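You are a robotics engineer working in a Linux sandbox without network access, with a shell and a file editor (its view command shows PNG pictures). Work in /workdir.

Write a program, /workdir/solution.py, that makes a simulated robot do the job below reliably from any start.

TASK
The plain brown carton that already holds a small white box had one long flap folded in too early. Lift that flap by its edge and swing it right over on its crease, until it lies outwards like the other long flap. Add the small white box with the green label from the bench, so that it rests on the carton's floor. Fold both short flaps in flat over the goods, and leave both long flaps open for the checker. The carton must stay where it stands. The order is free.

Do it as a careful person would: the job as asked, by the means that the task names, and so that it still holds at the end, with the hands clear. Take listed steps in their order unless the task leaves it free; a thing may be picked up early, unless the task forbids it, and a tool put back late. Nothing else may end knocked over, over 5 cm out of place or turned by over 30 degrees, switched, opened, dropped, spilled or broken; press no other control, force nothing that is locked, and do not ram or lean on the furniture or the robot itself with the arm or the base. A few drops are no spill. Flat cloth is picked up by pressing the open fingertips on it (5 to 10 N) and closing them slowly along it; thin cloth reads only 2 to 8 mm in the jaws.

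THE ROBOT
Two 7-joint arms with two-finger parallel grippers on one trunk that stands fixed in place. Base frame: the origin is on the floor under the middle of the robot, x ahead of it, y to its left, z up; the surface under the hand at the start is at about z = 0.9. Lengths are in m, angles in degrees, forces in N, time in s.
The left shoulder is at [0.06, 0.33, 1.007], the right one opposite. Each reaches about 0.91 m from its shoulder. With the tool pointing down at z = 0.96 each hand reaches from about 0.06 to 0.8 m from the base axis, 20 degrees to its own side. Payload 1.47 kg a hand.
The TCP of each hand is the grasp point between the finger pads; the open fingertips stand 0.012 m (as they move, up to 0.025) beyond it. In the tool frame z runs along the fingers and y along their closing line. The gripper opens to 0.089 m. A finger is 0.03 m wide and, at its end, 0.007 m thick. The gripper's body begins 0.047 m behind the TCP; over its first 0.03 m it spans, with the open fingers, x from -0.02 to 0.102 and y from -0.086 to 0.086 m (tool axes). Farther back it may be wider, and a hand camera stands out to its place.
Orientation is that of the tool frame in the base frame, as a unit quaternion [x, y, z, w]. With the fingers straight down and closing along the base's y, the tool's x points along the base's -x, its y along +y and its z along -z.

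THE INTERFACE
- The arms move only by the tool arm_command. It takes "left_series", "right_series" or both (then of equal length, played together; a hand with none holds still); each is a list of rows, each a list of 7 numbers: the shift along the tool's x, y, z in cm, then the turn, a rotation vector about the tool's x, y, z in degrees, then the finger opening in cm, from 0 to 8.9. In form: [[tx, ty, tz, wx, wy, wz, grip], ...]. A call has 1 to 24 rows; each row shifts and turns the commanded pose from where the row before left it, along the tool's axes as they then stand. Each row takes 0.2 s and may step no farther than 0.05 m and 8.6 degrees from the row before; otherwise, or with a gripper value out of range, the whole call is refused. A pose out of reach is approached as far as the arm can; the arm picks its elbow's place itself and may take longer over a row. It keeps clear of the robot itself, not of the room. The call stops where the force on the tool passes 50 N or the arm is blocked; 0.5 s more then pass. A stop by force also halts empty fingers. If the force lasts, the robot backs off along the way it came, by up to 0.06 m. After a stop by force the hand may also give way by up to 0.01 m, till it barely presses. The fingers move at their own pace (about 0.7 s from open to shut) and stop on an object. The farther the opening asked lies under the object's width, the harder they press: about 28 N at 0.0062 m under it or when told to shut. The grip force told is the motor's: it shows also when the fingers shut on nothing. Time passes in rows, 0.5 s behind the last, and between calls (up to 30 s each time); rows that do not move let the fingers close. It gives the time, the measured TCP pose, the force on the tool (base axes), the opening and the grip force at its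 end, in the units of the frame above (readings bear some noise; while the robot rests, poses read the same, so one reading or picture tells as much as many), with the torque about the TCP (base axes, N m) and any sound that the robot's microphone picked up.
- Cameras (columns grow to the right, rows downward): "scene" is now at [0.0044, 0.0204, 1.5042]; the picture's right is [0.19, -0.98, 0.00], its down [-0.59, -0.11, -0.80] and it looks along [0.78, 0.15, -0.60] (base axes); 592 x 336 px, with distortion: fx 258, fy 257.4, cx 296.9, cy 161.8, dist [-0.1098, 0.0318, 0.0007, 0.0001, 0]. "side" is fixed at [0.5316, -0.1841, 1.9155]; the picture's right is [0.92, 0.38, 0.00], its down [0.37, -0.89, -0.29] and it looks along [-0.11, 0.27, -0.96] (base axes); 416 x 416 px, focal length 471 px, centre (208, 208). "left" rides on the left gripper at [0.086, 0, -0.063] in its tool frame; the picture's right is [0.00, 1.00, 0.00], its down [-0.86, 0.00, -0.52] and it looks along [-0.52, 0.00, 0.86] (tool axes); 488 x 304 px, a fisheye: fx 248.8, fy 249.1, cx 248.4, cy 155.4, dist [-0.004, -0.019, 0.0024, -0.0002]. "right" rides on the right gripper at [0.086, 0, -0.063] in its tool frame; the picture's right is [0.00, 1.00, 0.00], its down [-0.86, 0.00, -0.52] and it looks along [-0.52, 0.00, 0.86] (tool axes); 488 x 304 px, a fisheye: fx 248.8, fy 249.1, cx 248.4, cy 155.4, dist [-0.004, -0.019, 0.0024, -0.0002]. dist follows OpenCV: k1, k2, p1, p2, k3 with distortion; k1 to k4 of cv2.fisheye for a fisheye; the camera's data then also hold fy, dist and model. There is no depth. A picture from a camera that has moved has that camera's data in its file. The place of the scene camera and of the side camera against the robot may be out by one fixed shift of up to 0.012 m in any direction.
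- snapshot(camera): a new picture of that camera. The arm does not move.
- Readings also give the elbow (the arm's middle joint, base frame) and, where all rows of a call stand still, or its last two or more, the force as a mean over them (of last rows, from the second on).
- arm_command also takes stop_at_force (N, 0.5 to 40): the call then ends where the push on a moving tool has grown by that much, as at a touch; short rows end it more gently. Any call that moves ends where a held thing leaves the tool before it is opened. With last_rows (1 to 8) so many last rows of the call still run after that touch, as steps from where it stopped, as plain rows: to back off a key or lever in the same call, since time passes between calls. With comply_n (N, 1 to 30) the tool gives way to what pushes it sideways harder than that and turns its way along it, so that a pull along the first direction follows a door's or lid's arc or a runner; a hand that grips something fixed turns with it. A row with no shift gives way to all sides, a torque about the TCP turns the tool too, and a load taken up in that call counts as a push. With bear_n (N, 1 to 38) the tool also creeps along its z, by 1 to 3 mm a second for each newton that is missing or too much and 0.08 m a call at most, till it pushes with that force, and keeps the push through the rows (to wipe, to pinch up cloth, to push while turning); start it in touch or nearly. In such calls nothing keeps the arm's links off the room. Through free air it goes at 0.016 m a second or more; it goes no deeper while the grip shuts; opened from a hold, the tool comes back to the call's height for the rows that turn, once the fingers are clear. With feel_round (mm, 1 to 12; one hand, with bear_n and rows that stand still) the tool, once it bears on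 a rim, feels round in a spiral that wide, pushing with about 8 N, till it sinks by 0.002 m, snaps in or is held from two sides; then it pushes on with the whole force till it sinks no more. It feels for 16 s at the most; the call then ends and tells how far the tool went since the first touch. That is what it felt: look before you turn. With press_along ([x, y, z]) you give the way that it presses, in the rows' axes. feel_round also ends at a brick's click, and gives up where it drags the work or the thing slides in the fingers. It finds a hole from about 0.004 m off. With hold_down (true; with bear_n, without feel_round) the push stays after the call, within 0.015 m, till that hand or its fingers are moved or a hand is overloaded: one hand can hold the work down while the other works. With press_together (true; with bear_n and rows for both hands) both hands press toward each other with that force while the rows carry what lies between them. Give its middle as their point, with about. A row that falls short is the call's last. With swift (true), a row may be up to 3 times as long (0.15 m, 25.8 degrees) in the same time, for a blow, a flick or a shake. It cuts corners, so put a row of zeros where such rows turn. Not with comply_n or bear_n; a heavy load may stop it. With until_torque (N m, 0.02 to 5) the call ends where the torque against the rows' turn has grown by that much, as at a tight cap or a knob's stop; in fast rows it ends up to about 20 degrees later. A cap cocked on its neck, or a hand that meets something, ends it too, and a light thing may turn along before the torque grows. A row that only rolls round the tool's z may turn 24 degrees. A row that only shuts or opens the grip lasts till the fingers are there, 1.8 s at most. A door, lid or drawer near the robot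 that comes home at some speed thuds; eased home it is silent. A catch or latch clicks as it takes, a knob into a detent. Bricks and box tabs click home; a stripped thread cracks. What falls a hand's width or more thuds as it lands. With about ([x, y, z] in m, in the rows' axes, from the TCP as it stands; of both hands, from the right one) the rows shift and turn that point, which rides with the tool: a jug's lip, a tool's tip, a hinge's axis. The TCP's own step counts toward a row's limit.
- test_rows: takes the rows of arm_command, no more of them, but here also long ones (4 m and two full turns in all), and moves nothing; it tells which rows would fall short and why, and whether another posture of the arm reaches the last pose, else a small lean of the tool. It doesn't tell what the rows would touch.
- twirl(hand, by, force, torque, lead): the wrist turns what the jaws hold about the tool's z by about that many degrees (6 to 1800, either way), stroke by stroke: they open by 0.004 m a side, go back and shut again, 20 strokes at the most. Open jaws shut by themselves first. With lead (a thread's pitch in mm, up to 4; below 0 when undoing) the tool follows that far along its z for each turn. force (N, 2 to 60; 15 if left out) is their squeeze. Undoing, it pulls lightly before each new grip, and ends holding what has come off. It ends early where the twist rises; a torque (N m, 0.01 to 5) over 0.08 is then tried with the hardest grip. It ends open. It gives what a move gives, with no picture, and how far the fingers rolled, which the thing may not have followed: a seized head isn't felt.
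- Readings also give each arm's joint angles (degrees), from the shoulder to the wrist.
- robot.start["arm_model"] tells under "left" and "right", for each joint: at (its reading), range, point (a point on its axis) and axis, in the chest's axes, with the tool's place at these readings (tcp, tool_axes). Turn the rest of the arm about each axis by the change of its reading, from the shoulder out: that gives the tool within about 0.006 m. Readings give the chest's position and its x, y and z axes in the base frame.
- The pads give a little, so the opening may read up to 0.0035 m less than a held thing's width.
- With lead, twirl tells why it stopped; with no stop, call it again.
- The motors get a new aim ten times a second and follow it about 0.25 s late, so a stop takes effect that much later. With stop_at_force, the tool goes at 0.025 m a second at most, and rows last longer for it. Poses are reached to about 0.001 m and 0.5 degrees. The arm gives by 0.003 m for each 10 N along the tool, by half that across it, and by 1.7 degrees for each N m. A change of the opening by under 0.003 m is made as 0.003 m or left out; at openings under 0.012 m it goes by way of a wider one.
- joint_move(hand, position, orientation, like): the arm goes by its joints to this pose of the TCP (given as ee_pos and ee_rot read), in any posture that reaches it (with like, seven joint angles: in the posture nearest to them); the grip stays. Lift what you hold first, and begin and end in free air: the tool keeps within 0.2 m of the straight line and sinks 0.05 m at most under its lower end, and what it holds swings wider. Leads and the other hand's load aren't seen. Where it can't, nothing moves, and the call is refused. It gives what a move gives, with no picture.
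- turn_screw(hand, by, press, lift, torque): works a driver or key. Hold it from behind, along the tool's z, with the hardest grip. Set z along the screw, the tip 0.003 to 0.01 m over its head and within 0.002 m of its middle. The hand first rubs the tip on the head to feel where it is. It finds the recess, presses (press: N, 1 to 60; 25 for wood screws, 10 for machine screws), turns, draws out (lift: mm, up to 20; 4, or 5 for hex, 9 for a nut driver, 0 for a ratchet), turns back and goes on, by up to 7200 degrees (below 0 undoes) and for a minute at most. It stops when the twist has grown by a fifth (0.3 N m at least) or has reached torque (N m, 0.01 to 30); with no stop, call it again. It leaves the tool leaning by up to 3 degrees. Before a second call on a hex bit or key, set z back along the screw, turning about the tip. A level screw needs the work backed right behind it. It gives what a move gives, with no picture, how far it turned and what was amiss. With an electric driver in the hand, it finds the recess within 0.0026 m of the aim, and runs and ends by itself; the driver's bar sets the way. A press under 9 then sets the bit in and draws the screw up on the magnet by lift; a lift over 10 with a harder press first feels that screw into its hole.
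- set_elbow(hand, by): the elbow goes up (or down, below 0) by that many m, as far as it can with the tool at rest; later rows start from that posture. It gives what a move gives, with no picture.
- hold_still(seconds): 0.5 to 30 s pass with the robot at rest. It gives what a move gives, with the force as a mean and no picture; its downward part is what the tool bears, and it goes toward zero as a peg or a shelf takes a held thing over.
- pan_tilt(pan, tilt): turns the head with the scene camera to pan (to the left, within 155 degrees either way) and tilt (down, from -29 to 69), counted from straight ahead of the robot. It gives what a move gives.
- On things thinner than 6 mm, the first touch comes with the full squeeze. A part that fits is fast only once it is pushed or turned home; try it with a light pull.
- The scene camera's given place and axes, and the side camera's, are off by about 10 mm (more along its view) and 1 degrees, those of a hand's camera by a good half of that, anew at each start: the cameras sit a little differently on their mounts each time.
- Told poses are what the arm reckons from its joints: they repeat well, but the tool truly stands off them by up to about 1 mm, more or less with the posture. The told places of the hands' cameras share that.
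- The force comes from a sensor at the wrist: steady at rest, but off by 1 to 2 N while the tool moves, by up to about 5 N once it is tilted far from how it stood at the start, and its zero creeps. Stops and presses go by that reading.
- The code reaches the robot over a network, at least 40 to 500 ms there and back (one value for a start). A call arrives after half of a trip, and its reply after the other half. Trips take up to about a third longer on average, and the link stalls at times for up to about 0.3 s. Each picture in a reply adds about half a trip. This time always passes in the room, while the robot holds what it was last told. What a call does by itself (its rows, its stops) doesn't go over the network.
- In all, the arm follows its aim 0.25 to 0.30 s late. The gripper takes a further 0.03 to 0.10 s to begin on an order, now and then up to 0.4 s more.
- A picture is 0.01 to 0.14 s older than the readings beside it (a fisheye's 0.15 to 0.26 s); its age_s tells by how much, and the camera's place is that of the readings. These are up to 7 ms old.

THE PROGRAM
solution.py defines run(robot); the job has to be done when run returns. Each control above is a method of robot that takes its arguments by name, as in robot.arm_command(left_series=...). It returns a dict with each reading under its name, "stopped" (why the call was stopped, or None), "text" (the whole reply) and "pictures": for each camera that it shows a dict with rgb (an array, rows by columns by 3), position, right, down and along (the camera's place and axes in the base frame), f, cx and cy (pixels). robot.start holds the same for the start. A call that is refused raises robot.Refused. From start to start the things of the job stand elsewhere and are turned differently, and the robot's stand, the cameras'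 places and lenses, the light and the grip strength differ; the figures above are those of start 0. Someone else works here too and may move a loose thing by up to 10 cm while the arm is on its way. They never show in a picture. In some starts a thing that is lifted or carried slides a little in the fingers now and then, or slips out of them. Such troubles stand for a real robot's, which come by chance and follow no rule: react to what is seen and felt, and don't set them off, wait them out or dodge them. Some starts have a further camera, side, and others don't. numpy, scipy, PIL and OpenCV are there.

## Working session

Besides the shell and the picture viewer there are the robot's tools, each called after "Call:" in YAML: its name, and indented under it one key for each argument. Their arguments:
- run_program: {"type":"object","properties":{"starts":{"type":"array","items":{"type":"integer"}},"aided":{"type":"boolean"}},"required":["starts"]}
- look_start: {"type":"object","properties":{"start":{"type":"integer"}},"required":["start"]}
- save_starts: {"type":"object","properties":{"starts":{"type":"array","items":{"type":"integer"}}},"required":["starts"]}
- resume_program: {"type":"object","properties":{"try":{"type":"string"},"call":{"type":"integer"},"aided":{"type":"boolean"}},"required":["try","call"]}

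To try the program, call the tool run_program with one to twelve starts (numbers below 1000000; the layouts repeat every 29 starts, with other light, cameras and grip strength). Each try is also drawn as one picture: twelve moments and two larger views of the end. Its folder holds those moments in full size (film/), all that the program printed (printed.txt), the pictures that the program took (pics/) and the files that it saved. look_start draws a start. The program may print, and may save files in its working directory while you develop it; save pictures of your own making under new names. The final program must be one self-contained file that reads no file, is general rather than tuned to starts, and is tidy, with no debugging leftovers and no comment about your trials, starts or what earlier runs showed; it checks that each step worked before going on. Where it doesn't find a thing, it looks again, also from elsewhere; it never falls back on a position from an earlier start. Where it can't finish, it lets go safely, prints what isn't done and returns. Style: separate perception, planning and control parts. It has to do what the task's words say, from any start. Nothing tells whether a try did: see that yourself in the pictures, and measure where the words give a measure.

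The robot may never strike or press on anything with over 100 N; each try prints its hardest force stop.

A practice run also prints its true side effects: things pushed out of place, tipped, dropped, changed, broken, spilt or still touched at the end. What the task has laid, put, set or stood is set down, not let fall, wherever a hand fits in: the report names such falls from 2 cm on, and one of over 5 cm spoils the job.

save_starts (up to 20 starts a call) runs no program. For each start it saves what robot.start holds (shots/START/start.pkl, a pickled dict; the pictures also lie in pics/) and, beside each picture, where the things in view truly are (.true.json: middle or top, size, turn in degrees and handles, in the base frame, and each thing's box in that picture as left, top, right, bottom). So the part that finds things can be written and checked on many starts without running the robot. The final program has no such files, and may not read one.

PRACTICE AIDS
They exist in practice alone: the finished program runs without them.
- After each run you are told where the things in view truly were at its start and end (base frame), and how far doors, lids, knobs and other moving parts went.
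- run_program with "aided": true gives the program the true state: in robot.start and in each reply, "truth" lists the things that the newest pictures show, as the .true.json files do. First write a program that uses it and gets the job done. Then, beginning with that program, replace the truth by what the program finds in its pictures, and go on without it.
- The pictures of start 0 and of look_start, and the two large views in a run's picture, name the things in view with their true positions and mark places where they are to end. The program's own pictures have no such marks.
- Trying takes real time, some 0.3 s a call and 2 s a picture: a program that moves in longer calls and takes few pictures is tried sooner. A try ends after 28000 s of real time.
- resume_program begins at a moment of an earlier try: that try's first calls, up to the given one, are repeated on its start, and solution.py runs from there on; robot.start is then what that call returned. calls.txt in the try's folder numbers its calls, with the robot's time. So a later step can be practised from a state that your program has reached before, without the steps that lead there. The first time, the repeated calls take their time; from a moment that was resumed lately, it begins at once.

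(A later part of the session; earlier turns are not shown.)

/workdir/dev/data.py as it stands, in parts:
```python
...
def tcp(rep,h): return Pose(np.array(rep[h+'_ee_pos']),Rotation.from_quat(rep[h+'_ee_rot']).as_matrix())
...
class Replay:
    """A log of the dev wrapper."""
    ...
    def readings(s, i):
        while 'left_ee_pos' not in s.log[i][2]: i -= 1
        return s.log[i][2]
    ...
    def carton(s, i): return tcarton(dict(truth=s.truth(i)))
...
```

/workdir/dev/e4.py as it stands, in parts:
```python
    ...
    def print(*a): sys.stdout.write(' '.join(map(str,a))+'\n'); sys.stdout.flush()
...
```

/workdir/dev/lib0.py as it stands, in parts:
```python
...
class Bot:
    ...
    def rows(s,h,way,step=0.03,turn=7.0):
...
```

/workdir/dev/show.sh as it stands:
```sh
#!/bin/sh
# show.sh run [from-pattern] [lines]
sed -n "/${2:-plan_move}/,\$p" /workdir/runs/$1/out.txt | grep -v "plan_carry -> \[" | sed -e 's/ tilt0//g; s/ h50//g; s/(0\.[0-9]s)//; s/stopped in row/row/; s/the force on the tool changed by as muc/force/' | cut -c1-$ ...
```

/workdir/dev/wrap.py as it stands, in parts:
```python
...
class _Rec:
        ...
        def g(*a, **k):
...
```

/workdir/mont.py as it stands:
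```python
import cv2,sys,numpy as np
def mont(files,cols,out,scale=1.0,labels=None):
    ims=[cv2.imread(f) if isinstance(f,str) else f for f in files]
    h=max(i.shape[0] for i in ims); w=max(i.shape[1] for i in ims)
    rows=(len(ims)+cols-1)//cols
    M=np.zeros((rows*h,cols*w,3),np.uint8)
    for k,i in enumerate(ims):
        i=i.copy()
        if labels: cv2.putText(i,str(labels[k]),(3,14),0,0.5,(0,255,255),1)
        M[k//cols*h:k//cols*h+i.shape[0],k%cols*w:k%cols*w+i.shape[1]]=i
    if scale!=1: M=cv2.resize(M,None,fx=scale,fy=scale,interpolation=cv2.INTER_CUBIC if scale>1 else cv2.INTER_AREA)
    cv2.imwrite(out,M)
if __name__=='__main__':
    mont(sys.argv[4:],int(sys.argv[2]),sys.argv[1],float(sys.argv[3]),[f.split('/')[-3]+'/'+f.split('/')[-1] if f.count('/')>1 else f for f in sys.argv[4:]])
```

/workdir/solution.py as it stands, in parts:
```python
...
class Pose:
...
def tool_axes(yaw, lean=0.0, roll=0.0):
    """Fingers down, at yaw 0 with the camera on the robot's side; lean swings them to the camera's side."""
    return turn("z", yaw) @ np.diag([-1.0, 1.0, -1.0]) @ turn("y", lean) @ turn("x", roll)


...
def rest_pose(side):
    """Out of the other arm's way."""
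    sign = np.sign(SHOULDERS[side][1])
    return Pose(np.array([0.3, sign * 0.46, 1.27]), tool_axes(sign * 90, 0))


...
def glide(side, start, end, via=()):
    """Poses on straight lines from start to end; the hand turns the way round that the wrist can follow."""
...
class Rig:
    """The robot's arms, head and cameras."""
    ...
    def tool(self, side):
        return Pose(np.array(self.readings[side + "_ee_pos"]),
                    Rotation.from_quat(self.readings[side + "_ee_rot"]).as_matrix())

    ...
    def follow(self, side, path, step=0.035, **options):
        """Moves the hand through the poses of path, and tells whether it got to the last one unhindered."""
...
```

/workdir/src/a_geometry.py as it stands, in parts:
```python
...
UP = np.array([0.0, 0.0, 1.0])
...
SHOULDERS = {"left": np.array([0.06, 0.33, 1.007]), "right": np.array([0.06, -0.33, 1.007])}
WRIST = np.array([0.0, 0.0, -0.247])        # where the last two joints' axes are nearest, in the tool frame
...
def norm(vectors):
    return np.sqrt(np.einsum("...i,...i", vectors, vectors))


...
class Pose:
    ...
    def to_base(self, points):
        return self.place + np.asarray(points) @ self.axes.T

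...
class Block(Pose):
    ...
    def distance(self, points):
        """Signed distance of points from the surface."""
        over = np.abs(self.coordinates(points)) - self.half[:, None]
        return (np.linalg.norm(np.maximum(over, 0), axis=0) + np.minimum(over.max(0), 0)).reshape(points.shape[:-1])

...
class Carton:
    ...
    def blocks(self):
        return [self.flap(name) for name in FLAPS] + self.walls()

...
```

Call:
run_program:
  starts: [10,6,7,8,11,12]
  aided: true

```text
start 10: the program ran to its end; ended at 365 s after 195 calls; force stops 0; side effects: none; picture: runs/010_start10/film.png
truly, at the start (base frame, m): order box long back flap middle [0.576, -0.08, 1.023], turned to 21.6 degrees (shut 0.0, open 190.0); box of cable clips middle [0.47, 0.481, 0.925], turned 91.0 degrees; order box inside top [0.53, -0.08, 0.904], turned -90.0 degrees; order box short left flap middle [0.53, 0.061, 1.036], turned to 125.0 degrees (shut 0.0, open 190.0); order box short right flap middle [0.53, -0.221, 1.036], turned to 125.0 degrees (shut 0.0, open 190.0); order box long front flap middle [0.407, -0.08, 1.007], turned to 180.5 degrees (shut 0.0, open 190.0); box of wood screws middle [0.53, -0.14, 0.934], turned -90.0 degrees; order box middle [0.53, -0.08, 0.953], turned -90.0 degrees
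truly, at the end (base frame, m): order box long back flap middle [0.653, -0.08, 1.008], turned to 180.4 degrees (shut 0.0, open 190.0); box of cable clips middle [0.53, -0.025, 0.929], turned -60.0 degrees; order box inside top [0.53, -0.08, 0.904], turned -90.0 degrees; order box short left flap middle [0.53, -0.002, 1.004], turned to 1.3 degrees (shut 0.0, open 190.0); order box short right flap middle [0.53, -0.158, 1.004], turned to 1.0 degrees (shut 0.0, open 190.0); order box long front flap middle [0.407, -0.08, 1.007], turned to 180.9 degrees (shut 0.0, open 190.0); staple gun lever middle [0.548, 0.456, 1.032], turned to -0.0 degrees (shut 0.0, open 22.0); staple gun magazine slider middle [0.529, 0.334, 0.916], slid to 0.0 (shut 0.0, open 0.09); box of wood screws middle [0.53, -0.14, 0.934], turned -90.0 degrees; staple gun middle [0.545, 0.436, 0.961], turned -99.0 degrees; order box middle [0.53, -0.08, 0.953], turned -90.0 degrees; stretch film dispenser middle [0.669, 0.263, 0.936], turned -52.0 degrees; tape gun middle [0.638, -0.386, 0.933], turned -112.0 degrees
truly, parts that move: order box long back flap turns from 0 (shut) to 190 (open) degrees: 21.6 at the start, 21.6 to 180.4 on the way, 180.4 at the end; order box short left flap turns from 0 (shut) to 190 (open) degrees: 125 at the start, 1.3 to 125.1 on the way, 1.3 at the end; order box short right flap turns from 0 (shut) to 190 (open) degrees: 125 at the start, 1 to 125.1 on the way, 1 at the end; order box long front flap turns from 0 (shut) to 190 (open) degrees: 180.5 at the start, 180.5 to 180.9 on the way, 180.9 at the end; staple gun lever turns from 0 (shut) to 22 (open) degrees: -0 at the start, -0 to -0 on the way, -0 at the end; staple gun magazine slider slides from 0 (shut)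 to 90 (open) mm: 0 at the start, 0 to 0 on the way, 0 at the end; tape gun tape roll turns from 0 (shut) to 360 (open) degrees: 0.1 at the start, 0.1 to 0.1 on the way, 0.1 at the end; tape gun pressure roller turns from 0 (shut) to 360 (open) degrees: -0 at the start, -0 to -0 on the way, -0 at the end
Trying again: the box slipped out of the fingers.
Done.

start 6: the program ran to its end; ended at 268 s after 139 calls; force stops 0; side effects: none; picture: runs/010_start6/film.png
truly, at the start (base frame, m): order box long back flap middle [0.626, -0.13, 1.023], turned to 21.6 degrees (shut 0.0, open 190.0); box of cable clips middle [0.464, 0.347, 0.925], turned 159.0 degrees; order box inside top [0.58, -0.13, 0.904], turned -90.0 degrees; order box short left flap middle [0.58, 0.011, 1.036], turned to 125.0 degrees (shut 0.0, open 190.0); order box short right flap middle [0.58, -0.271, 1.036], turned to 125.0 degrees (shut 0.0, open 190.0); order box long front flap middle [0.457, -0.13, 1.007], turned to 180.5 degrees (shut 0.0, open 190.0); box of wood screws middle [0.58, -0.19, 0.934], turned -90.0 degrees; order box middle [0.58, -0.13, 0.953], turned -90.0 degrees; staple gun magazine slider middle [0.579, 0.284, 0.916], slid to 0.0 (shut 0.0, open 0.09); staple gun lever middle [0.598, 0.406, 1.032], turned to -0.0 degrees (shut 0.0, open 22.0); stretch film dispenser middle [0.719, 0.213, 0.936], turned -52.0 degrees; staple gun middle [0.595, 0.386, 0.961], turned -99.0 degrees
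truly, at the end (base frame, m): order box long back flap middle [0.703, -0.13, 1.007], turned to 181.5 degrees (shut 0.0, open 190.0); box of cable clips middle [0.581, -0.077, 0.929], turned -52.0 degrees; order box inside top [0.58, -0.13, 0.904], turned -90.0 degrees; order box short left flap middle [0.58, -0.052, 1.004], turned to 1.2 degrees (shut 0.0, open 190.0); order box short right flap middle [0.58, -0.208, 1.004], turned to 1.4 degrees (shut 0.0, open 190.0); order box long front flap middle [0.457, -0.13, 1.007], turned to 180.9 degrees (shut 0.0, open 190.0); staple gun lever middle [0.598, 0.406, 1.032], turned to -0.0 degrees (shut 0.0, open 22.0); box of wood screws middle [0.58, -0.19, 0.934], turned -90.0 degrees; staple gun magazine slider middle [0.579, 0.284, 0.916], slid to 0.0 (shut 0.0, open 0.09); staple gun middle [0.595, 0.386, 0.961], turned -99.0 degrees; order box middle [0.58, -0.13, 0.953], turned -90.0 degrees
truly, parts that move: order box long back flap turns from 0 (shut) to 190 (open) degrees: 21.6 at the start, 21.6 to 181.5 on the way, 181.5 at the end; order box short left flap turns from 0 (shut) to 190 (open) degrees: 125 at the start, 1.2 to 125.1 on the way, 1.2 at the end; order box short right flap turns from 0 (shut) to 190 (open) degrees: 125 at the start, 1.4 to 125.1 on the way, 1.4 at the end; order box long front flap turns from 0 (shut) to 190 (open) degrees: 180.5 at the start, 180.5 to 180.9 on the way, 180.9 at the end; staple gun magazine slider slides from 0 (shut) to 90 (open) mm: 0 at the start, 0 to 0 on the way, 0 at the end; staple gun lever turns from 0 (shut) to 22 (open) degrees: -0 at the start, -0 to -0 on the way, -0 at the end; tape gun tape roll turns from 0 (shut) to 360 (open) degrees: 0.1 at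 the start, 0.1 to 0.1 on the way, 0.1 at the end; cable reel first socket flap turns from 0 (shut) to 95 (open) degrees: 0 at the start, 0 to 0 on the way, 0 at the end
Done.

start 7: the program ran to its end; ended at 516 s after 244 calls; force stops 0; side effects: none; picture: runs/010_start7/film.png
truly, at the start (base frame, m): order box long back flap middle [0.576, -0.18, 1.023], turned to 21.6 degrees (shut 0.0, open 190.0); box of cable clips middle [0.465, 0.153, 0.925], turned -160.0 degrees; order box inside top [0.53, -0.18, 0.904], turned -90.0 degrees; order box short left flap middle [0.53, -0.039, 1.036], turned to 125.0 degrees (shut 0.0, open 190.0); order box short right flap middle [0.53, -0.321, 1.036], turned to 125.0 degrees (shut 0.0, open 190.0); order box long front flap middle [0.407, -0.18, 1.007], turned to 180.5 degrees (shut 0.0, open 190.0); stretch film dispenser middle [0.669, 0.163, 0.936], turned -52.0 degrees; staple gun lever middle [0.548, 0.356, 1.032], turned to -0.0 degrees (shut 0.0, open 22.0); staple gun magazine slider middle [0.529, 0.234, 0.916], slid to 0.0 (shut 0.0, open 0.09); order box middle [0.53, -0.18, 0.953], turned -90.0 degrees; box of wood screws middle [0.53, -0.24, 0.934], turned -90.0 degrees; staple gun middle [0.545, 0.336, 0.961], turned -99.0 degrees; stretch film dispenser film roll middle [0.729, 0.21, 0.936], turned to -0.0 degrees (shut 0.0, open 360.0)
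truly, at the end (base frame, m): order box long back flap middle [0.653, -0.18, 1.008], turned to 180.1 degrees (shut 0.0, open 190.0); box of cable clips middle [0.53, -0.126, 0.929], turned 60.0 degrees; order box inside top [0.53, -0.18, 0.904], turned -90.0 degrees; order box short left flap middle [0.53, -0.102, 1.004], turned to 1.0 degrees (shut 0.0, open 190.0); order box short right flap middle [0.53, -0.321, 1.036], turned to 125.1 degrees (shut 0.0, open 190.0); order box long front flap middle [0.407, -0.18, 1.007], turned to 180.8 degrees (shut 0.0, open 190.0); staple gun lever middle [0.548, 0.356, 1.032], turned to -0.0 degrees (shut 0.0, open 22.0); staple gun middle [0.545, 0.336, 0.961], turned -99.0 degrees; box of wood screws middle [0.53, -0.24, 0.934], turned -90.0 degrees; order box middle [0.53, -0.18, 0.953], turned -90.0 degrees; staple gun magazine slider middle [0.529, 0.234, 0.916], slid to 0.0 (shut 0.0, open 0.09); cable reel first socket flap middle [0.605, 0.603, 1.096], turned to 0.0 degrees (shut 0.0, open 95.0); stretch film dispenser middle [0.669, 0.163, 0.936], turned -52.0 degrees
truly, parts that move: order box long back flap turns from 0 (shut) to 190 (open) degrees: 21.6 at the start, 21.6 to 180.1 on the way, 180.1 at the end; order box short left flap turns from 0 (shut) to 190 (open) degrees: 125 at the start, 1 to 125.1 on the way, 1 at the end; order box short right flap turns from 0 (shut) to 190 (open) degrees: 125 at the start, 125 to 125.1 on the way, 125.1 at the end; order box long front flap turns from 0 (shut) to 190 (open) degrees: 180.5 at the start, 180.5 to 180.8 on the way, 180.8 at the end; staple gun lever turns from 0 (shut) to 22 (open) degrees: -0 at the start, -0 to -0 on the way, -0 at the end; staple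 gun magazine slider slides from 0 (shut) to 90 (open) mm: 0 at the start, 0 to 0 on the way, 0 at the end; stretch film dispenser film roll turns from 0 (shut) to 360 (open) degrees: -0 at the start, -0 to -0 on the way, -0 at the end; cable reel first socket flap turns from 0 (shut) to 95 (open) degrees: 0 at the start, 0 to 0 on the way, 0 at the end
Trying again: the box was moved.
Trying again: there is no way for the box as it is held.
Not done: folding in the short flaps (the right flap won't lie as it should).

start 8: the program ran to its end; ended at 284 s after 130 calls; force stops 0; side effects: none; picture: runs/010_start8/film.png
truly, at the start (base frame, m): order box long back flap middle [0.576, -0.13, 1.023], turned to 21.6 degrees (shut 0.0, open 190.0); box of cable clips middle [0.313, 0.431, 0.925], turned 129.0 degrees; order box inside top [0.53, -0.13, 0.904], turned -90.0 degrees; order box short left flap middle [0.53, 0.011, 1.036], turned to 125.0 degrees (shut 0.0, open 190.0); order box short right flap middle [0.53, -0.271, 1.036], turned to 125.0 degrees (shut 0.0, open 190.0); order box long front flap middle [0.407, -0.13, 1.007], turned to 180.5 degrees (shut 0.0, open 190.0); box of wood screws middle [0.53, -0.19, 0.934], turned -90.0 degrees; order box middle [0.53, -0.13, 0.953], turned -90.0 degrees; staple gun magazine slider middle [0.529, 0.284, 0.916], slid to 0.0 (shut 0.0, open 0.09); staple gun lever middle [0.548, 0.406, 1.032], turned to -0.0 degrees (shut 0.0, open 22.0); stretch film dispenser middle [0.669, 0.213, 0.936], turned -52.0 degrees; staple gun middle [0.545, 0.386, 0.961], turned -99.0 degrees
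truly, at the end (base frame, m): order box long back flap middle [0.653, -0.13, 1.007], turned to 180.6 degrees (shut 0.0, open 190.0); box of cable clips middle [0.527, -0.075, 0.929], turned 120.0 degrees; order box inside top [0.53, -0.13, 0.904], turned -90.0 degrees; order box short left flap middle [0.53, -0.052, 1.004], turned to 2.1 degrees (shut 0.0, open 190.0); order box short right flap middle [0.53, -0.208, 1.004], turned to 2.0 degrees (shut 0.0, open 190.0); order box long front flap middle [0.407, -0.13, 1.007], turned to 181.0 degrees (shut 0.0, open 190.0); staple gun lever middle [0.548, 0.406, 1.032], turned to -0.0 degrees (shut 0.0, open 22.0); box of wood screws middle [0.53, -0.19, 0.934], turned -90.0 degrees; staple gun middle [0.545, 0.386, 0.961], turned -99.0 degrees; staple gun magazine slider middle [0.529, 0.284, 0.916], slid to 0.0 (shut 0.0, open 0.09); order box middle [0.53, -0.13, 0.953], turned -90.0 degrees; stretch film dispenser middle [0.669, 0.213, 0.936], turned -52.0 degrees; tape gun middle [0.638, -0.436, 0.933], turned -112.0 degrees
truly, parts that move: order box long back flap turns from 0 (shut) to 190 (open) degrees: 21.6 at the start, 21.6 to 180.6 on the way, 180.6 at the end; order box short left flap turns from 0 (shut) to 190 (open) degrees: 125 at the start, 2.1 to 125.1 on the way, 2.1 at the end; order box short right flap turns from 0 (shut) to 190 (open) degrees: 125 at the start, 2 to 125.1 on the way, 2 at the end; order box long front flap turns from 0 (shut) to 190 (open) degrees: 180.5 at the start, 180.5 to 181 on the way, 181 at the end; staple gun magazine slider slides from 0 (shut) to 90 (open) mm: 0 at the start, 0 to 0 on the way, 0 at the end; staple gun lever turns from 0 (shut) to 22 (open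) degrees: -0 at the start, -0 to -0 on the way, -0 at the end; tape gun tape roll turns from 0 (shut) to 360 (open) degrees: 0.1 at the start, 0.1 to 0.1 on the way, 0.1 at the end; tape gun pressure roller turns from 0 (shut) to 360 (open) degrees: -0 at the start, -0 to -0 on the way, -0 at the end
Done.

start 11: the program ran to its end; ended at 255 s after 127 calls; force stops 0; side effects: none; picture: runs/010_start11/film.png
truly, at the start (base frame, m): order box long back flap middle [0.576, -0.08, 1.023], turned to 21.6 degrees (shut 0.0, open 190.0); box of cable clips middle [0.312, 0.27, 0.925], turned -5.0 degrees; order box inside top [0.53, -0.08, 0.904], turned -90.0 degrees; order box short left flap middle [0.53, 0.061, 1.036], turned to 125.0 degrees (shut 0.0, open 190.0); order box short right flap middle [0.53, -0.221, 1.036], turned to 125.0 degrees (shut 0.0, open 190.0); order box long front flap middle [0.407, -0.08, 1.007], turned to 180.5 degrees (shut 0.0, open 190.0); tape gun middle [0.638, -0.386, 0.933], turned -112.0 degrees; box of wood screws middle [0.53, -0.14, 0.934], turned -90.0 degrees; tape gun tape roll middle [0.498, -0.538, 0.928], turned to 0.1 degrees (shut 0.0, open 360.0); tape gun pressure roller middle [0.653, -0.454, 0.936], turned to -0.0 degrees (shut 0.0, open 360.0); order box middle [0.53, -0.08, 0.953], turned -90.0 degrees; tape gun middle [0.426, -0.599, 0.933], turned -86.0 degrees; staple gun magazine slider middle [0.529, 0.334, 0.916], slid to 0.0 (shut 0.0, open 0.09); staple gun lever middle [0.548, 0.456, 1.032], turned to -0.0 degrees (shut 0.0, open 22.0); tape gun tape roll middle [0.729, -0.363, 0.928], turned to 0.1 degrees (shut 0.0, open 360.0); stretch film dispenser middle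 [0.669, 0.263, 0.936], turned -52.0 degrees
truly, at the end (base frame, m): order box long back flap middle [0.653, -0.08, 1.007], turned to 180.5 degrees (shut 0.0, open 190.0); box of cable clips middle [0.529, -0.026, 0.929], turned -60.0 degrees; order box inside top [0.53, -0.08, 0.904], turned -90.0 degrees; order box short left flap middle [0.53, -0.002, 1.004], turned to 2.0 degrees (shut 0.0, open 190.0); order box short right flap middle [0.53, -0.158, 1.005], turned to 2.7 degrees (shut 0.0, open 190.0); order box long front flap middle [0.407, -0.08, 1.007], turned to 180.9 degrees (shut 0.0, open 190.0); staple gun lever middle [0.548, 0.456, 1.032], turned to -0.0 degrees (shut 0.0, open 22.0); staple gun magazine slider middle [0.529, 0.334, 0.916], slid to 0.0 (shut 0.0, open 0.09); box of wood screws middle [0.53, -0.14, 0.934], turned -90.0 degrees; staple gun middle [0.545, 0.436, 0.961], turned -99.0 degrees; order box middle [0.53, -0.08, 0.953], turned -90.0 degrees; tape gun middle [0.638, -0.386, 0.933], turned -112.0 degrees; stretch film dispenser middle [0.669, 0.263, 0.936], turned -52.0 degrees; tape gun tape roll middle [0.498, -0.538, 0.928], turned to 0.1 degrees (shut 0.0, open 360.0)
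truly, parts that move: order box long back flap turns from 0 (shut) to 190 (open) degrees: 21.6 at the start, 21.6 to 180.5 on the way, 180.5 at the end; order box short left flap turns from 0 (shut) to 190 (open) degrees: 125 at the start, 2 to 125.1 on the way, 2 at the end; order box short right flap turns from 0 (shut) to 190 (open) degrees: 125 at the start, 2.7 to 125.1 on the way, 2.7 at the end; order box long front flap turns from 0 (shut) to 190 (open) degrees: 180.5 at the start, 180.5 to 180.9 on the way, 180.9 at the end; tape gun tape roll turns from 0 (shut) to 360 (open) degrees: 0.1 at the start, 0.1 to 0.1 on the way, 0.1 at the end; tape gun pressure roller turns from 0 (shut) to 360 (open) degrees: -0 at the start, -0 to -0 on the way, -0 at the end; staple gun magazine slider slides from 0 (shut) to 90 (open) mm: 0 at the start, 0 to 0 on the way, 0 at the end; staple gun lever turns from 0 (shut) to 22 (open) degrees: -0 at the start, -0 to -0 on the way, -0 at the end
Done.

start 12: the program ran to its end; ended at 253 s after 132 calls; force stops 0; side effects: none; picture: runs/010_start12/film.png
truly, at the start (base frame, m): order box long back flap middle [0.576, -0.13, 1.023], turned to 21.6 degrees (shut 0.0, open 190.0); box of cable clips middle [0.292, 0.379, 0.925], turned 109.0 degrees; order box inside top [0.53, -0.13, 0.904], turned -90.0 degrees; order box short left flap middle [0.53, 0.011, 1.036], turned to 125.0 degrees (shut 0.0, open 190.0); order box short right flap middle [0.53, -0.271, 1.036], turned to 125.0 degrees (shut 0.0, open 190.0); order box long front flap middle [0.407, -0.13, 1.007], turned to 180.5 degrees (shut 0.0, open 190.0); staple gun magazine slider middle [0.529, 0.284, 0.916], slid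 to 0.0 (shut 0.0, open 0.09); staple gun lever middle [0.548, 0.406, 1.032], turned to -0.0 degrees (shut 0.0, open 22.0); box of wood screws middle [0.53, -0.19, 0.934], turned -90.0 degrees; stretch film dispenser middle [0.669, 0.213, 0.936], turned -52.0 degrees; order box middle [0.53, -0.13, 0.953], turned -90.0 degrees; staple gun middle [0.545, 0.386, 0.961], turned -99.0 degrees; tape gun tape roll middle [0.498, -0.588, 0.928], turned to 0.1 degrees (shut 0.0, open 360.0); tape gun middle [0.638, -0.436, 0.933], turned -112.0 degrees; tape gun middle [0.426, -0.649, 0.933], turned -86.0 degrees
truly, at the end (base frame, m): order box long back flap middle [0.653, -0.13, 1.008], turned to 179.5 degrees (shut 0.0, open 190.0); box of cable clips middle [0.527, -0.075, 0.929], turned 120.0 degrees; order box short left flap middle [0.53, -0.052, 1.004], turned to 1.1 degrees (shut 0.0, open 190.0); order box short right flap middle [0.53, -0.208, 1.004], turned to 1.9 degrees (shut 0.0, open 190.0); order box long front flap middle [0.407, -0.13, 1.007], turned to 180.9 degrees (shut 0.0, open 190.0); staple gun lever middle [0.548, 0.406, 1.032], turned to -0.0 degrees (shut 0.0, open 22.0); box of wood screws middle [0.53, -0.19, 0.934], turned -90.0 degrees; staple gun middle [0.545, 0.386, 0.961], turned -99.0 degrees; staple gun magazine slider middle [0.529, 0.284, 0.916], slid to 0.0 (shut 0.0, open 0.09); order box middle [0.53, -0.13, 0.953], turned -90.0 degrees; stretch film dispenser middle [0.669, 0.213, 0.936], turned -52.0 degrees; tape gun middle [0.638, -0.436, 0.933], turned -112.0 degrees
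truly, parts that move: order box long back flap turns from 0 (shut) to 190 (open) degrees: 21.6 at the start, 21.6 to 179.5 on the way, 179.5 at the end; order box short left flap turns from 0 (shut) to 190 (open) degrees: 125 at the start, 1.1 to 125.1 on the way, 1.1 at the end; order box short right flap turns from 0 (shut) to 190 (open) degrees: 125 at the start, 1.9 to 125.1 on the way, 1.9 at the end; order box long front flap turns from 0 (shut) to 190 (open) degrees: 180.5 at the start, 180.5 to 180.9 on the way, 180.9 at the end; staple gun magazine slider slides from 0 (shut) to 90 (open) mm: 0 at the start, 0 to 0 on the way, 0 at the end; staple gun lever turns from 0 (shut) to 22 (open) degrees: -0 at the start, -0 to -0 on the way, -0 at the end; tape gun tape roll turns from 0 (shut) to 360 (open) degrees: 0.1 at the start, 0.1 to 0.1 on the way, 0.1 at the end; tape gun pressure roller turns from 0 (shut) to 360 (open) degrees: -0 at the start, -0 to -0 on the way, -0 at the end
Done.
```

```bash
cd /workdir && W=190 dev/show.sh 010_start7 "put_box" 16; echo ...; W=190 dev/show.sh 010_start7 "swing right" 14; echo; grep -B6 -A6 "left the tool" runs/010_start10/out.txt | cut -c1-190
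```

```text
#83 t192 > put_box Grip([-0.0338, 0.0, 0.0081] z[-0.59, 0.0, -0.81] o0.078 c9.4) Packing None
  #85 find_held -> [0.924, Box([0.5489, 0.186, 0.923] y-158 tilt3)] (2.4s)  TRUE [0.548, 0.186, 0.936] y-158.0
    !! plan_way: there is no way for the box as it is held
  !! put_box: there is no way for the box as it is held
#85 t193 > let_go
#87 t201 > seek_box
  #87 t201 > inspect [0.549, 0.186, 0.923]
    #95 find_boxes -> [[0.774, Box([0.5507, 0.1863, 0.925] y22)], [0.774, Box([0.5507, 0.1863, 0.925] y22)], [0.612, Box([0.5527, 0.1827, 0.9325] y21 h65)]..12] (1.0s)  TRUE [0.55, 0.187, 0.
    #95 track_box -> [0.876, Box([0.5512, 0.1882, 0.9263] y21 tilt5)] (1.2s)  TRUE [0.55, 0.187, 0.925] y-159.0
    #95 track_box -> [0.876, Box([0.5512, 0.1882, 0.9263] y21 tilt5)] (1.3s)  TRUE [0.55, 0.187, 0.925] y-159.0
    #95 track_box -> [0.778, Box([0.5525, 0.1859, 0.9238] y21 tilt13 h65)] (1.3s)  TRUE [0.55, 0.187, 0.925] y-159.0
#95 plan_move -> Move(left Grip([-0.0287, 0.0, 0.0212] z[-0.21, 0.0, -0.98] o0.078 c7.4) P([0.529, 0.178, 0.952] y22 z[-0.18, 0.0, -0.98]) relay=None) (9.2s)
#95 t219 > take_box Move(left Grip([-0.0287, 0.0, 0.0212] z[-0.21, 0.0, -0.98] o0.078 c7.4) P([0.529, 0.178, 0.952] y22 z[-0.18, 0.0, -0.98]) relay=None)
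  #99 track_box -> [0.889, Box([0.5466, 0.1891, 0.9263] y21 tilt5)]   TRUE [0.55, 0.187, 0.925] y-159.0
  #102 track_box -> [0.813, Box([0.5458, 0.1891, 0.9263] y21 tilt5)]   TRUE [0.55, 0.187, 0.925] y-159.0
  #105 track_box -> [0.885, Box([0.5468, 0.1897, 0.9264] y23 tilt5)]   TRUE [0.55, 0.187, 0.925] y-159.0
...
#191 t412 > swing right 1.500
  #191 plan_stroke -> Stroke(right P([0.531, -0.405, 1.089] y-90 z[-0.0, 0.64, -0.77])) 
      #196 STOP right row 13 (right hand): the arm was blocked (forearm on someth [0.5301, -0.3711, 1.0602] [0.1, 0.5, -0.1] 0.0 []
  #196 follow -> False P([0.53, -0.371, 1.06] y-89 z[0.01, 0.63, -0.78]) wanted P([0.531, -0.373, 1.05] y-90 z[-0.0, 0.64, -0.77])
#197 t428 > check_carton
  #210 read_flaps -> Carton([0.5298, -0.1804] 0.2 [181.0, 179.8, 0.0, 124.9]) (3.0s)
  fit_carton Carton([0.5298, -0.1806] 0.2 [181.4, 180.0, 0.7, 124.9])
  #210 carton_support -> 0.886 
  #210 carton_support -> 0.886 
#210 t448 > swing right 1.500
  #210 plan_stroke -> Stroke(right P([0.531, -0.405, 1.089] y-90 z[-0.0, 0.64, -0.77])) 
      #213 STOP right row 8 (right hand): the arm was blocked (forearm on somethi [0.5308, -0.3901, 1.0787] [-0.2, 0.4, -0.5] 0.0 []
  #213 follow -> False P([0.531, -0.39, 1.079] y-89 z[0.01, 0.64, -0.77]) wanted P([0.531, -0.373, 1.05] y-90 z[-0.0, 0.64, -0.77])
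#214 t461 > check_carton

  #54 track_box -> [0.903, Box([0.4698, 0.4812, 0.925] y-89 tilt0 h50)] (0.0s)  TRUE [0.47, 0.481, 0.925] y91.0 tilt0
  #57 track_box -> [0.884, Box([0.47, 0.481, 0.925] y-89 tilt0 h50)] (0.0s)  TRUE [0.47, 0.481, 0.925] y91.0 tilt0
  #60 track_box -> [0.932, Box([0.4709, 0.4806, 0.925] y-88 tilt0 h50)] (0.0s)  TRUE [0.47, 0.481, 0.925] y91.0 tilt0
#62 t127 > put_box Grip([-0.0187, -0.0012, 0.0143] z[0.21, 0.2, -0.96] o0.089 c6.0) Packing Box([0.388, 0.476, 0.925] y-89 tilt0 h50)
  #64 find_held -> [0.931, Box([0.4716, 0.4786, 0.9338] y-88 tilt1 h50)] (0.0s)  TRUE [0.471, 0.48, 0.935] y91.0 tilt1
  #64 plan_way -> [Box([0.388, 0.476, 0.925] y-89 tilt0 h50), [P([0.469, 0.502, 0.946] y-89 z[0.21, -0.21, -0.96]), P([0.469, 0.502, 0.954] y-89 z[0.21, -0.21, -0.96]), P([0.469, 0.502, 0.95
      #65 STOP left stopped in row 7 (left hand): the held thing left the tool; the comman [0.3908, 0.5001, 0.9692] [1.2, 0.4, 2.2] 0.0531 []
  #65 follow -> False (0.0s)P([0.391, 0.5, 0.969] y-90 z[0.19, -0.21, -0.96]) wanted P([0.386, 0.499, 0.967] y-90 z[0.19, -0.22, -0.96])
  !! put_box: the box slipped out of the fingers
#67 t132 > let_go
#69 t136 > seek_box
  #69 t136 > inspect [0.392, 0.477, 0.957]
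    #75 find_boxes -> [[0.872, Box([0.435, 0.4818, 0.925] y101 tilt0 h50)], [0.872, Box([0.435, 0.4818, 0.925] y101 tilt0 h50)], [0.871, Box([0.435, 0.4818, 0.925] y101 tilt0 h50)]..18] (1.3
```

```bash
cd /workdir && python3 - <<'EOF'
import pickle
L=pickle.load(open('/workdir/runs/010_start7/log.pkl','rb'))
for i in (195,196,213):
    r=L[i][2]; print(i,r['stopped'],r['right_ee_pos'],r['right_elbow'],r['right_joint angles'],r['t'])
print(L[196][2]['text'][-600:])
print(L[0][2]['arm_model']['right'])
EOF
ls runs/010_start7/film
```

```text
195 None [0.5314, -0.4049, 1.0886] [0.197, -0.5929, 1.0321] [-70.3, 91.8, 130.4, 87.7, -52.4, 111.9, -52.9] 423.1
196 stopped in row 13 (right hand): the arm was blocked (forearm on something outside); the commanded pose is now the measured one [0.5301, -0.3711, 1.0602] [0.1909, -0.5969, 1.01] [-71.9, 95.7, 127.9, 96.9, -54.6, 106.5, -50.4] 426.5
213 stopped in row 8 (right hand): the arm was blocked (forearm on something outside); the commanded pose is now the measured one [0.5308, -0.3901, 1.0787] [0.2091, -0.5879, 1.005] [-67.2, 97.7, 135.0, 91.5, -57.9, 113.9, -49.0] 460.0
]
right_width: 0.0
right_grip_force: 20.7
right_joint angles: [-71.9, 95.7, 127.9, 96.9, -54.6, 106.5, -50.4]
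right_elbow: [0.1909, -0.5969, 1.01]
right joints allow a turn about the tool's z of: [280.0, -130.0]
the right forearm leant on something, up to 57 N
chest position: [-0.0002, 0.0006, 1.0071]
chest axes: [[1.0, 0.0, 0.0002], [0.0, 1.0, -0.0005], [-0.0002, 0.0005, 1.0]]
head pan, tilt: [8.0, 45.0]
hardest press of base, trunk or arm so far: 56 N
stops so far: 1
stopped in row 13 (right hand): the arm was blocked (forearm on something outside); the commanded pose is now the measured one
{'at': [67.64, -23.14, -26.03, 79.41, -11.64, 121.03, -142.61], 'range': [[-175.0, 175.0], [-116.0, 118.0], [-175.0, 175.0], [-3.0, 181.0], [-175.0, 175.0], [-95.0, 178.0], [-175.0, 175.0]], 'point': [[0.06, -0.33, 0.0], [0.06, -0.33, 0.0], [0.0162, -0.4365, 0.2694], [0.054, -0.4052, 0.288], [0.2654, -0.2632, 0.5297], [0.2654, -0.2632, 0.5297], [0.3259, -0.217, 0.4328]], 'axis': [[0.0, 0.0, 1.0], [-0.9248, 0.3804, 0.0], [-0.1495, -0.3635, 0.9195], [-0.6775, 0.7151, 0.1725], [0.6805, 0.5202, 0.5161], [-0.6072, 0.7945, -0.0003], [0.0007, 0.0002, -1.0]], 'slides': [False, False, False, False, False, False, False], 'tcp': [0.326, -0.217, 0.283], 'tool_axes': [[-1.0, 0.0001, -0.0007], [0.0001, 1.0, 0.0002], [0.0007, 0.0002, -1.0]]}
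00_0s.png
01_21s.png
02_49s.png
03_72s.png
04_97s.png
05_139s.png
06_188s.png
07_252s.png
08_321s.png
09_380s.png
10_476s.png
11_516s.png
```

View /workdir/runs/010_start7/film.png

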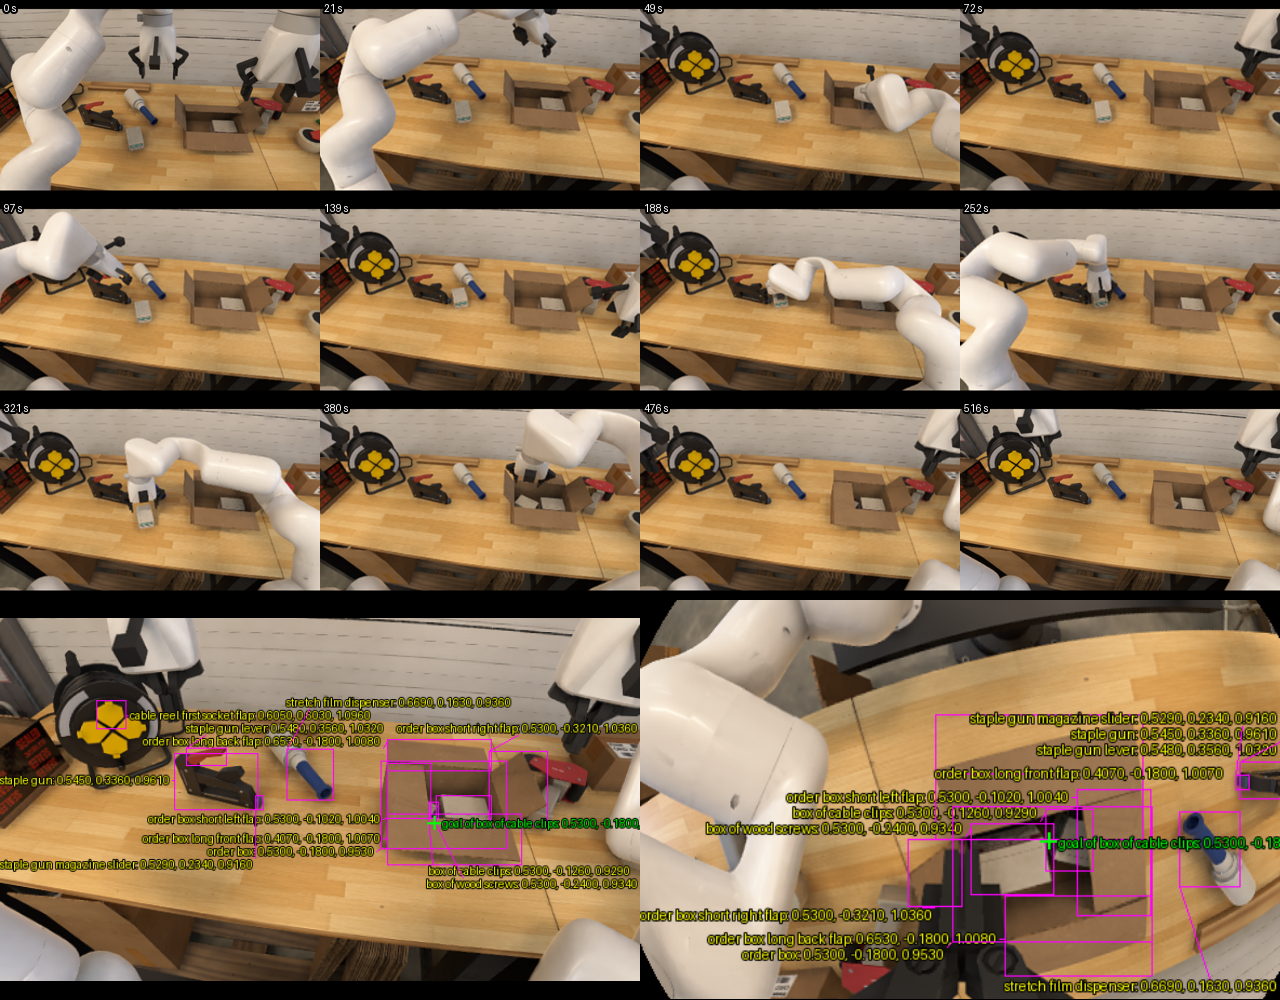

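```bash
cd /workdir && cat > dev/t28.py <<'EOF'
from data import *
def best_elbow(S,W,a=0.293,b=0.35):
    d=norm(W-S); u=(W-S)/d; p=(a*a-b*b+d*d)/(2*d); r=np.sqrt(max(0,a*a-p*p)); v=UP-u*u[2]; return S+p*u+r*v/norm(v)
for d in sorted(glob.glob('/workdir/runs/'+sys.argv[1])):
    run=d.split('/')[-1]; R=Replay(run); rows=[]
    for i,(name,kw,rep) in enumerate(R.log):
        if name not in('arm_command','set_elbow'): continue
        side=kw.get('hand') or ('left' if 'left_series' in kw else 'right'); t=tcp(rep,side); E=np.array(rep[side+'_elbow']); W=t.to_base(WRIST); S=SHOULDERS[side]
        W=W+0.076*(lambda v:v/norm(v))((S-W)-t.axes[:,2]*((S-W)@t.axes[:,2]))
        fore=E+np.linspace(0,1,15)[:,None]*(W-E)
        gap=min(b.distance(fore).min() for b in R.carton(max(i,23)).blocks())
        rows.append((i,side,E[2],best_elbow(S,W)[2]-E[2],gap,W[2]))
    lo=min(rows,key=lambda r:r[2]); df=max(rows,key=lambda r:r[3]); g=min(rows,key=lambda r:r[4]); w=min(rows,key=lambda r:r[5])
    print(run,'lowest elbow #%d %s %.3f'%lo[:3],'| most under best #%d %s'%df[:2],'%.3f'%df[3],'| forearm-carton #%d %s'%g[:2],'%.3f'%g[4],'| wrist z %.3f'%w[5])
    if len(sys.argv)>2: print(' '.join('%d%s:%.2f/%.2f'%(r[0],r[1][0],r[2],r[3]) for r in rows))
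EOF
timeout 560 python3 -u dev/t28.py '0[01][890]_*'; timeout 560 python3 -u dev/t28.py 010_start7 v
```

```text
008_start0 lowest elbow #47 left 1.133 | most under best #46 left 0.039 | forearm-carton #75 left 0.136 | wrist z 1.152
008_start10 lowest elbow #45 left 1.256 | most under best #17 left 0.020 | forearm-carton #29 right 0.155 | wrist z 1.154
008_start22 lowest elbow #58 right 1.204 | most under best #83 left 0.056 | forearm-carton #30 right 0.154 | wrist z 1.154
008_start4 lowest elbow #49 left 1.213 | most under best #10 right 0.020 | forearm-carton #71 left 0.111 | wrist z 1.146
008_start5 lowest elbow #49 left 1.236 | most under best #96 left 0.040 | forearm-carton #30 right 0.154 | wrist z 1.153
008_start9 lowest elbow #80 left 1.234 | most under best #10 right 0.019 | forearm-carton #127 left 0.139 | wrist z 1.124
009_start0 lowest elbow #46 left 1.133 | most under best #45 left 0.040 | forearm-carton #74 left 0.138 | wrist z 1.160
009_start1 lowest elbow #49 left 1.198 | most under best #93 left 0.042 | forearm-carton #27 right 0.162 | wrist z 1.160
009_start10 lowest elbow #74 left 1.210 | most under best #17 left 0.020 | forearm-carton #126 left 0.142 | wrist z 1.162
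009_start2 lowest elbow #89 left 1.205 | most under best #115 left 0.048 | forearm-carton #94 left 0.112 | wrist z 1.142
009_start22 lowest elbow #29 right 1.212 | most under best #54 left 0.056 | forearm-carton #29 right 0.162 | wrist z 1.141
009_start3 lowest elbow #48 left 1.202 | most under best #89 left 0.030 | forearm-carton #72 left 0.161 | wrist z 1.157
010_start10 lowest elbow #102 left 1.186 | most under best #17 left 0.020 | forearm-carton #160 left 0.141 | wrist z 1.161
010_start11 lowest elbow #46 left 1.126 | most under best #24 left 0.045 | forearm-carton #88 left 0.139 | wrist z 1.162
010_start12 lowest elbow #48 left 1.076 | most under best #63 left 0.094 | forearm-carton #93 left 0.135 | wrist z 1.160
010_start6 lowest elbow #100 left 1.194 | most under best #18 left 0.026 | forearm-carton #100 left 0.110 | wrist z 1.157
010_start7 lowest elbow #229 right 0.999 | most under best #229 right 0.280 | forearm-carton #79 right 0.109 | wrist z 1.112
010_start8 lowest elbow #47 left 1.119 | most under best #46 left 0.061 | forearm-carton #92 left 0.139 | wrist z 1.158
010_start7 lowest elbow #229 right 0.999 | most under best #229 right 0.280 | forearm-carton #79 right 0.109 | wrist z 1.112
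1l:1.25/-0.02 2r:1.30/-0.00 3l:1.30/-0.01 4r:1.30/-0.01 10r:1.28/0.01 11l:1.27/-0.01 14l:1.27/-0.01 17l:1.28/0.01 18l:1.27/0.02 19r:1.30/-0.00 22r:1.30/-0.00 25r:1.30/-0.00 26r:1.28/-0.00 27r:1.30/-0.00 28r:1.30/-0.00 29r:1.29/-0.00 30r:1.29/-0.00 31r:1.30/-0.00 32r:1.29/-0.00 35r:1.30/-0.00 38r:1.30/-0.01 39l:1.30/-0.00 45r:1.29/0.00 46l:1.27/-0.00 49l:1.27/-0.00 52l:1.26/0.03 53r:1.29/0.00 54r:1.30/-0.00 55r:1.20/-0.01 58r:1.22/0.00 61r:1.20/-0.01 62r:1.27/-0.00 63r:1.29/0.00 64l:1.27/-0.00 67l:1.27/-0.00 70l:1.26/0.03 71r:1.29/0.00 72r:1.30/0.00 73r:1.27/0.00 76r:1.24/0.01 79r:1.21/0.01 82r:1.21/0.01 83r:1.21/0.01 86r:1.21/0.01 87r:1.22/0.01 88r:1.29/0.00 89r:1.29/-0.00 90l:1.29/0.00 93l:1.30/-0.00 96l:1.30/-0.00 97l:1.27/-0.00 100l:1.28/-0.00 103l:1.28/-0.00 106l:1.28/-0.00 107l:1.28/-0.00 110l:1.29/-0.00 113l:1.30/-0.00 116l:1.30/-0.00 117l:1.30/-0.00 120l:1.30/-0.00 121l:1.30/-0.00 122l:1.26/-0.00 125l:1.26/0.00 128l:1.27/0.02 129r:1.29/-0.00 130r:1.30/-0.00 131r:1.22/0.01 134r:1.22/0.02 137r:1.21/0.03 140r:1.21/0.03 141r:1.22/0.02 144r:1.25/0.02 147r:1.27/0.01 150r:1.29/0.00 153r:1.30/0.00 156r:1.28/0.02 159r:1.26/0.03 162r:1.28/0.02 165r:1.29/0.01 168r:1.28/0.01 171r:1.27/0.01 172r:1.27/0.01 173r:1.27/0.02 176r:1.27/0.02 177r:1.27/0.01 178r:1.29/0.01 179r:1.25/0.05 182r:1.21/0.08 185r:1.20/0.09 186l:1.27/0.02 187l:1.30/-0.01 188l:1.29/-0.01 189l:1.27/-0.00 190l:1.27/-0.00 191l:1.28/-0.00 192l:1.27/0.02 193l:1.27/0.03 194r:1.20/0.09 195r:1.03/0.25 196r:1.01/0.28 197r:1.04/0.25 198r:1.23/0.06 201r:1.19/0.10 204r:1.21/0.09 205l:1.30/-0.00 211l:1.27/0.03 212r:1.01/0.27 213r:1.00/0.28 214r:1.03/0.24 215r:1.22/0.08 218r:1.18/0.11 221r:1.20/0.09 222l:1.30/-0.00 228l:1.27/0.02 229r:1.00/0.28 230r:1.01/0.27 231r:1.04/0.24 232r:1.22/0.08 235r:1.18/0.12 238r:1.20/0.10 239l:1.30/-0.00
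```

```bash
cd /workdir && python3 - <<'EOF'
import pickle,glob
L=pickle.load(open('/workdir/runs/010_start7/log.pkl','rb'))
for i in (2,4,10,22,26,31,38,45,53,55,63,73,83,88,89,129,131,144,150,156,159,168,177,178,179,182,185,194,195):
    r=L[i][2]; print(i,[round(x,2) for x in r['right_ee_pos']],[round(x) for x in r['right_joint angles']],r['right_elbow'][2])
import numpy as np
for d in sorted(glob.glob('/workdir/runs/0[01][890]_*')):
    L=pickle.load(open(d+'/log.pkl','rb'))
    print(d[-12:],[ (np.min(J,0)[[0,2]].round().tolist(),np.max(J,0)[[0,2]].round().tolist()) for J in (np.array([l[2][s+'_joint angles'] for l in L if 'left_ee_pos' in l[2]]) for s in ('left','right'))])
EOF
```

```text
2 [0.33, -0.22, 1.29] [61, -22, -23, 80, -10, 120, -121] 1.2971
4 [0.38, -0.27, 1.27] [59, -4, -49, 65, 5, 131, -153] 1.3021
10 [0.3, -0.46, 1.27] [33, -34, -30, 88, -19, 121, -92] 1.2761
22 [0.51, -0.25, 1.22] [15, -24, -5, 109, 2, 65, -8] 1.2961
26 [0.49, -0.18, 1.05] [4, -30, 18, 147, -13, 25, 32] 1.285
31 [0.64, -0.18, 1.07] [-3, 0, 18, 117, -23, 26, 33] 1.3
38 [0.38, -0.27, 1.27] [25, -3, -18, 66, 6, 131, -155] 1.302
45 [0.3, -0.46, 1.27] [6, -27, -19, 88, -10, 118, -105] 1.2899
53 [0.3, -0.46, 1.27] [6, -27, -19, 88, -10, 118, -106] 1.2899
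55 [0.47, 0.15, 1.06] [34, 40, 33, 49, -20, 96, 38] 1.2049
63 [0.3, -0.46, 1.27] [4, -27, -18, 88, -9, 117, -106] 1.2899
73 [0.5, 0.17, 1.05] [14, 21, 45, 94, -47, 47, 57] 1.2659
83 [0.57, 0.19, 0.96] [22, 38, 36, 84, -58, 42, 61] 1.213
88 [0.42, -0.16, 1.13] [-18, -29, 27, 117, 26, 80, -55] 1.2859
89 [0.3, -0.46, 1.27] [-19, -25, -6, 88, -3, 117, -115] 1.295
129 [0.3, -0.46, 1.27] [-19, -25, -6, 88, -3, 117, -115] 1.295
131 [0.44, 0.14, 1.06] [18, 38, 58, 63, -32, 94, 46] 1.2206
144 [0.42, 0.09, 0.98] [0, 29, 62, 93, -26, 74, 60] 1.2519
150 [0.4, 0.05, 1.08] [-10, 14, 67, 90, -13, 85, 64] 1.2861
156 [0.36, -0.06, 1.09] [-22, -27, 50, 112, 20, 86, 63] 1.2831
159 [0.33, -0.13, 1.08] [-21, -40, 40, 122, 24, 90, 71] 1.2582
168 [0.53, -0.13, 1.09] [-94, -20, 104, 88, 19, 87, 129] 1.2779
177 [0.53, -0.13, 1.0] [-92, -22, 104, 102, 23, 74, 126] 1.2742
178 [0.48, -0.1, 1.12] [-76, 24, 126, 108, -40, 77, 67] 1.2881
179 [0.47, -0.09, 1.13] [-76, 42, 131, 120, -50, 68, 43] 1.2461
182 [0.51, -0.2, 1.13] [-84, 53, 128, 120, -54, 71, 30] 1.2109
185 [0.3, -0.46, 1.27] [-88, 59, 153, 81, -44, 146, -52] 1.199
194 [0.3, -0.46, 1.27] [-88, 59, 153, 81, -44, 146, -52] 1.2
195 [0.53, -0.4, 1.09] [-70, 92, 130, 88, -52, 112, -53] 1.0321
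s/008_start0 [([-12.0, -70.0], [105.0, 10.0]), ([-23.0, -55.0], [72.0, 52.0])]
/008_start10 [([-55.0, -61.0], [73.0, 20.0]), ([-10.0, -54.0], [72.0, 36.0])]
/008_start22 [([42.0, -98.0], [121.0, -8.0]), ([-15.0, -59.0], [78.0, 41.0])]
s/008_start4 [([5.0, -59.0], [71.0, 22.0]), ([-27.0, -60.0], [76.0, 42.0])]
s/008_start5 [([32.0, -70.0], [112.0, 11.0]), ([-17.0, -58.0], [75.0, 49.0])]
s/008_start9 [([-6.0, -52.0], [64.0, 34.0]), ([-16.0, -58.0], [78.0, 48.0])]
s/009_start0 [([-11.0, -69.0], [105.0, 7.0]), ([-13.0, -55.0], [72.0, 45.0])]
s/009_start1 [([19.0, -69.0], [113.0, 14.0]), ([-4.0, -58.0], [75.0, 49.0])]
/009_start10 [([-30.0, -63.0], [75.0, 26.0]), ([-13.0, -54.0], [72.0, 45.0])]
s/009_start2 [([6.0, -111.0], [157.0, 3.0]), ([-11.0, -55.0], [69.0, 38.0])]
/009_start22 [([37.0, -82.0], [120.0, -5.0]), ([-17.0, -59.0], [78.0, 46.0])]
s/009_start3 [([32.0, -72.0], [100.0, 14.0]), ([-39.0, -33.0], [52.0, 59.0])]
/010_start10 [([-33.0, -61.0], [75.0, 31.0]), ([-13.0, -54.0], [72.0, 45.0])]
/010_start11 [([10.0, -65.0], [115.0, 19.0]), ([7.0, -67.0], [107.0, 28.0])]
/010_start12 [([16.0, -110.0], [151.0, 3.0]), ([-60.0, -20.0], [26.0, 68.0])]
s/010_start6 [([-42.0, -70.0], [95.0, 56.0]), ([-6.0, -56.0], [73.0, 34.0])]
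s/010_start7 [([11.0, -72.0], [92.0, 14.0]), ([-94.0, -49.0], [68.0, 153.0])]
s/010_start8 [([-1.0, -65.0], [117.0, 2.0]), ([-9.0, -55.0], [70.0, 36.0])]
```

```bash
cd /workdir && sed -n '183,188p' runs/010_start7/calls.txt | cut -c1-150; cat src/*.py > solution.py; cat >> solution.py <<'EOF'

def run(robot):
    rig = Rig(robot)
    def show(tag):
        r = rig.readings; print(tag, r['t'], np.round(r['right_ee_pos'],3).tolist(), np.round(r['right_joint angles']).tolist(), r['right_elbow'], r['stopped'])
    show('start')
    rest = rest_pose('right'); entry = Pose(np.array([0.531,-0.405,1.2]), tool_axes(-90,40))
    rig.readings = robot.set_elbow(hand='right', by=0.3); show('elbow'); print(rig.readings['text'][-300:])
    rig.follow('right', glide('right', rig.tool('right'), entry)); show('entry')
    rig.readings = robot.set_elbow(hand='right', by=0.3); show('elbow')
    rig.readings = robot.set_elbow(hand='right', by=0.3); show('elbow again')
    rig.follow('right', glide('right', rig.tool('right'), rest)); show('rest')
    rig.readings = robot.joint_move(hand='right', position=rest.place.tolist(), orientation=Rotation.from_matrix(rest.axes).as_quat().tolist(), like=[20,-30,-20,88,-10,118,-100]); show('joint'); print(rig.readings['text'][-300:])
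    rig.follow('right', glide('right', rig.tool('right'), entry)); show('entry')
    try:
        rig.readings = robot.set_elbow(hand='right', by=0.3); show('elbow')
    except robot.Refused as e: print('refused', e)
EOF
```

```text
183 386.8 s hold_still
184 387.0 s snapshot
185 393.0 s arm_command
186 394.7 s arm_command
187 399.7 s arm_command
188 403.0 s arm_command
```

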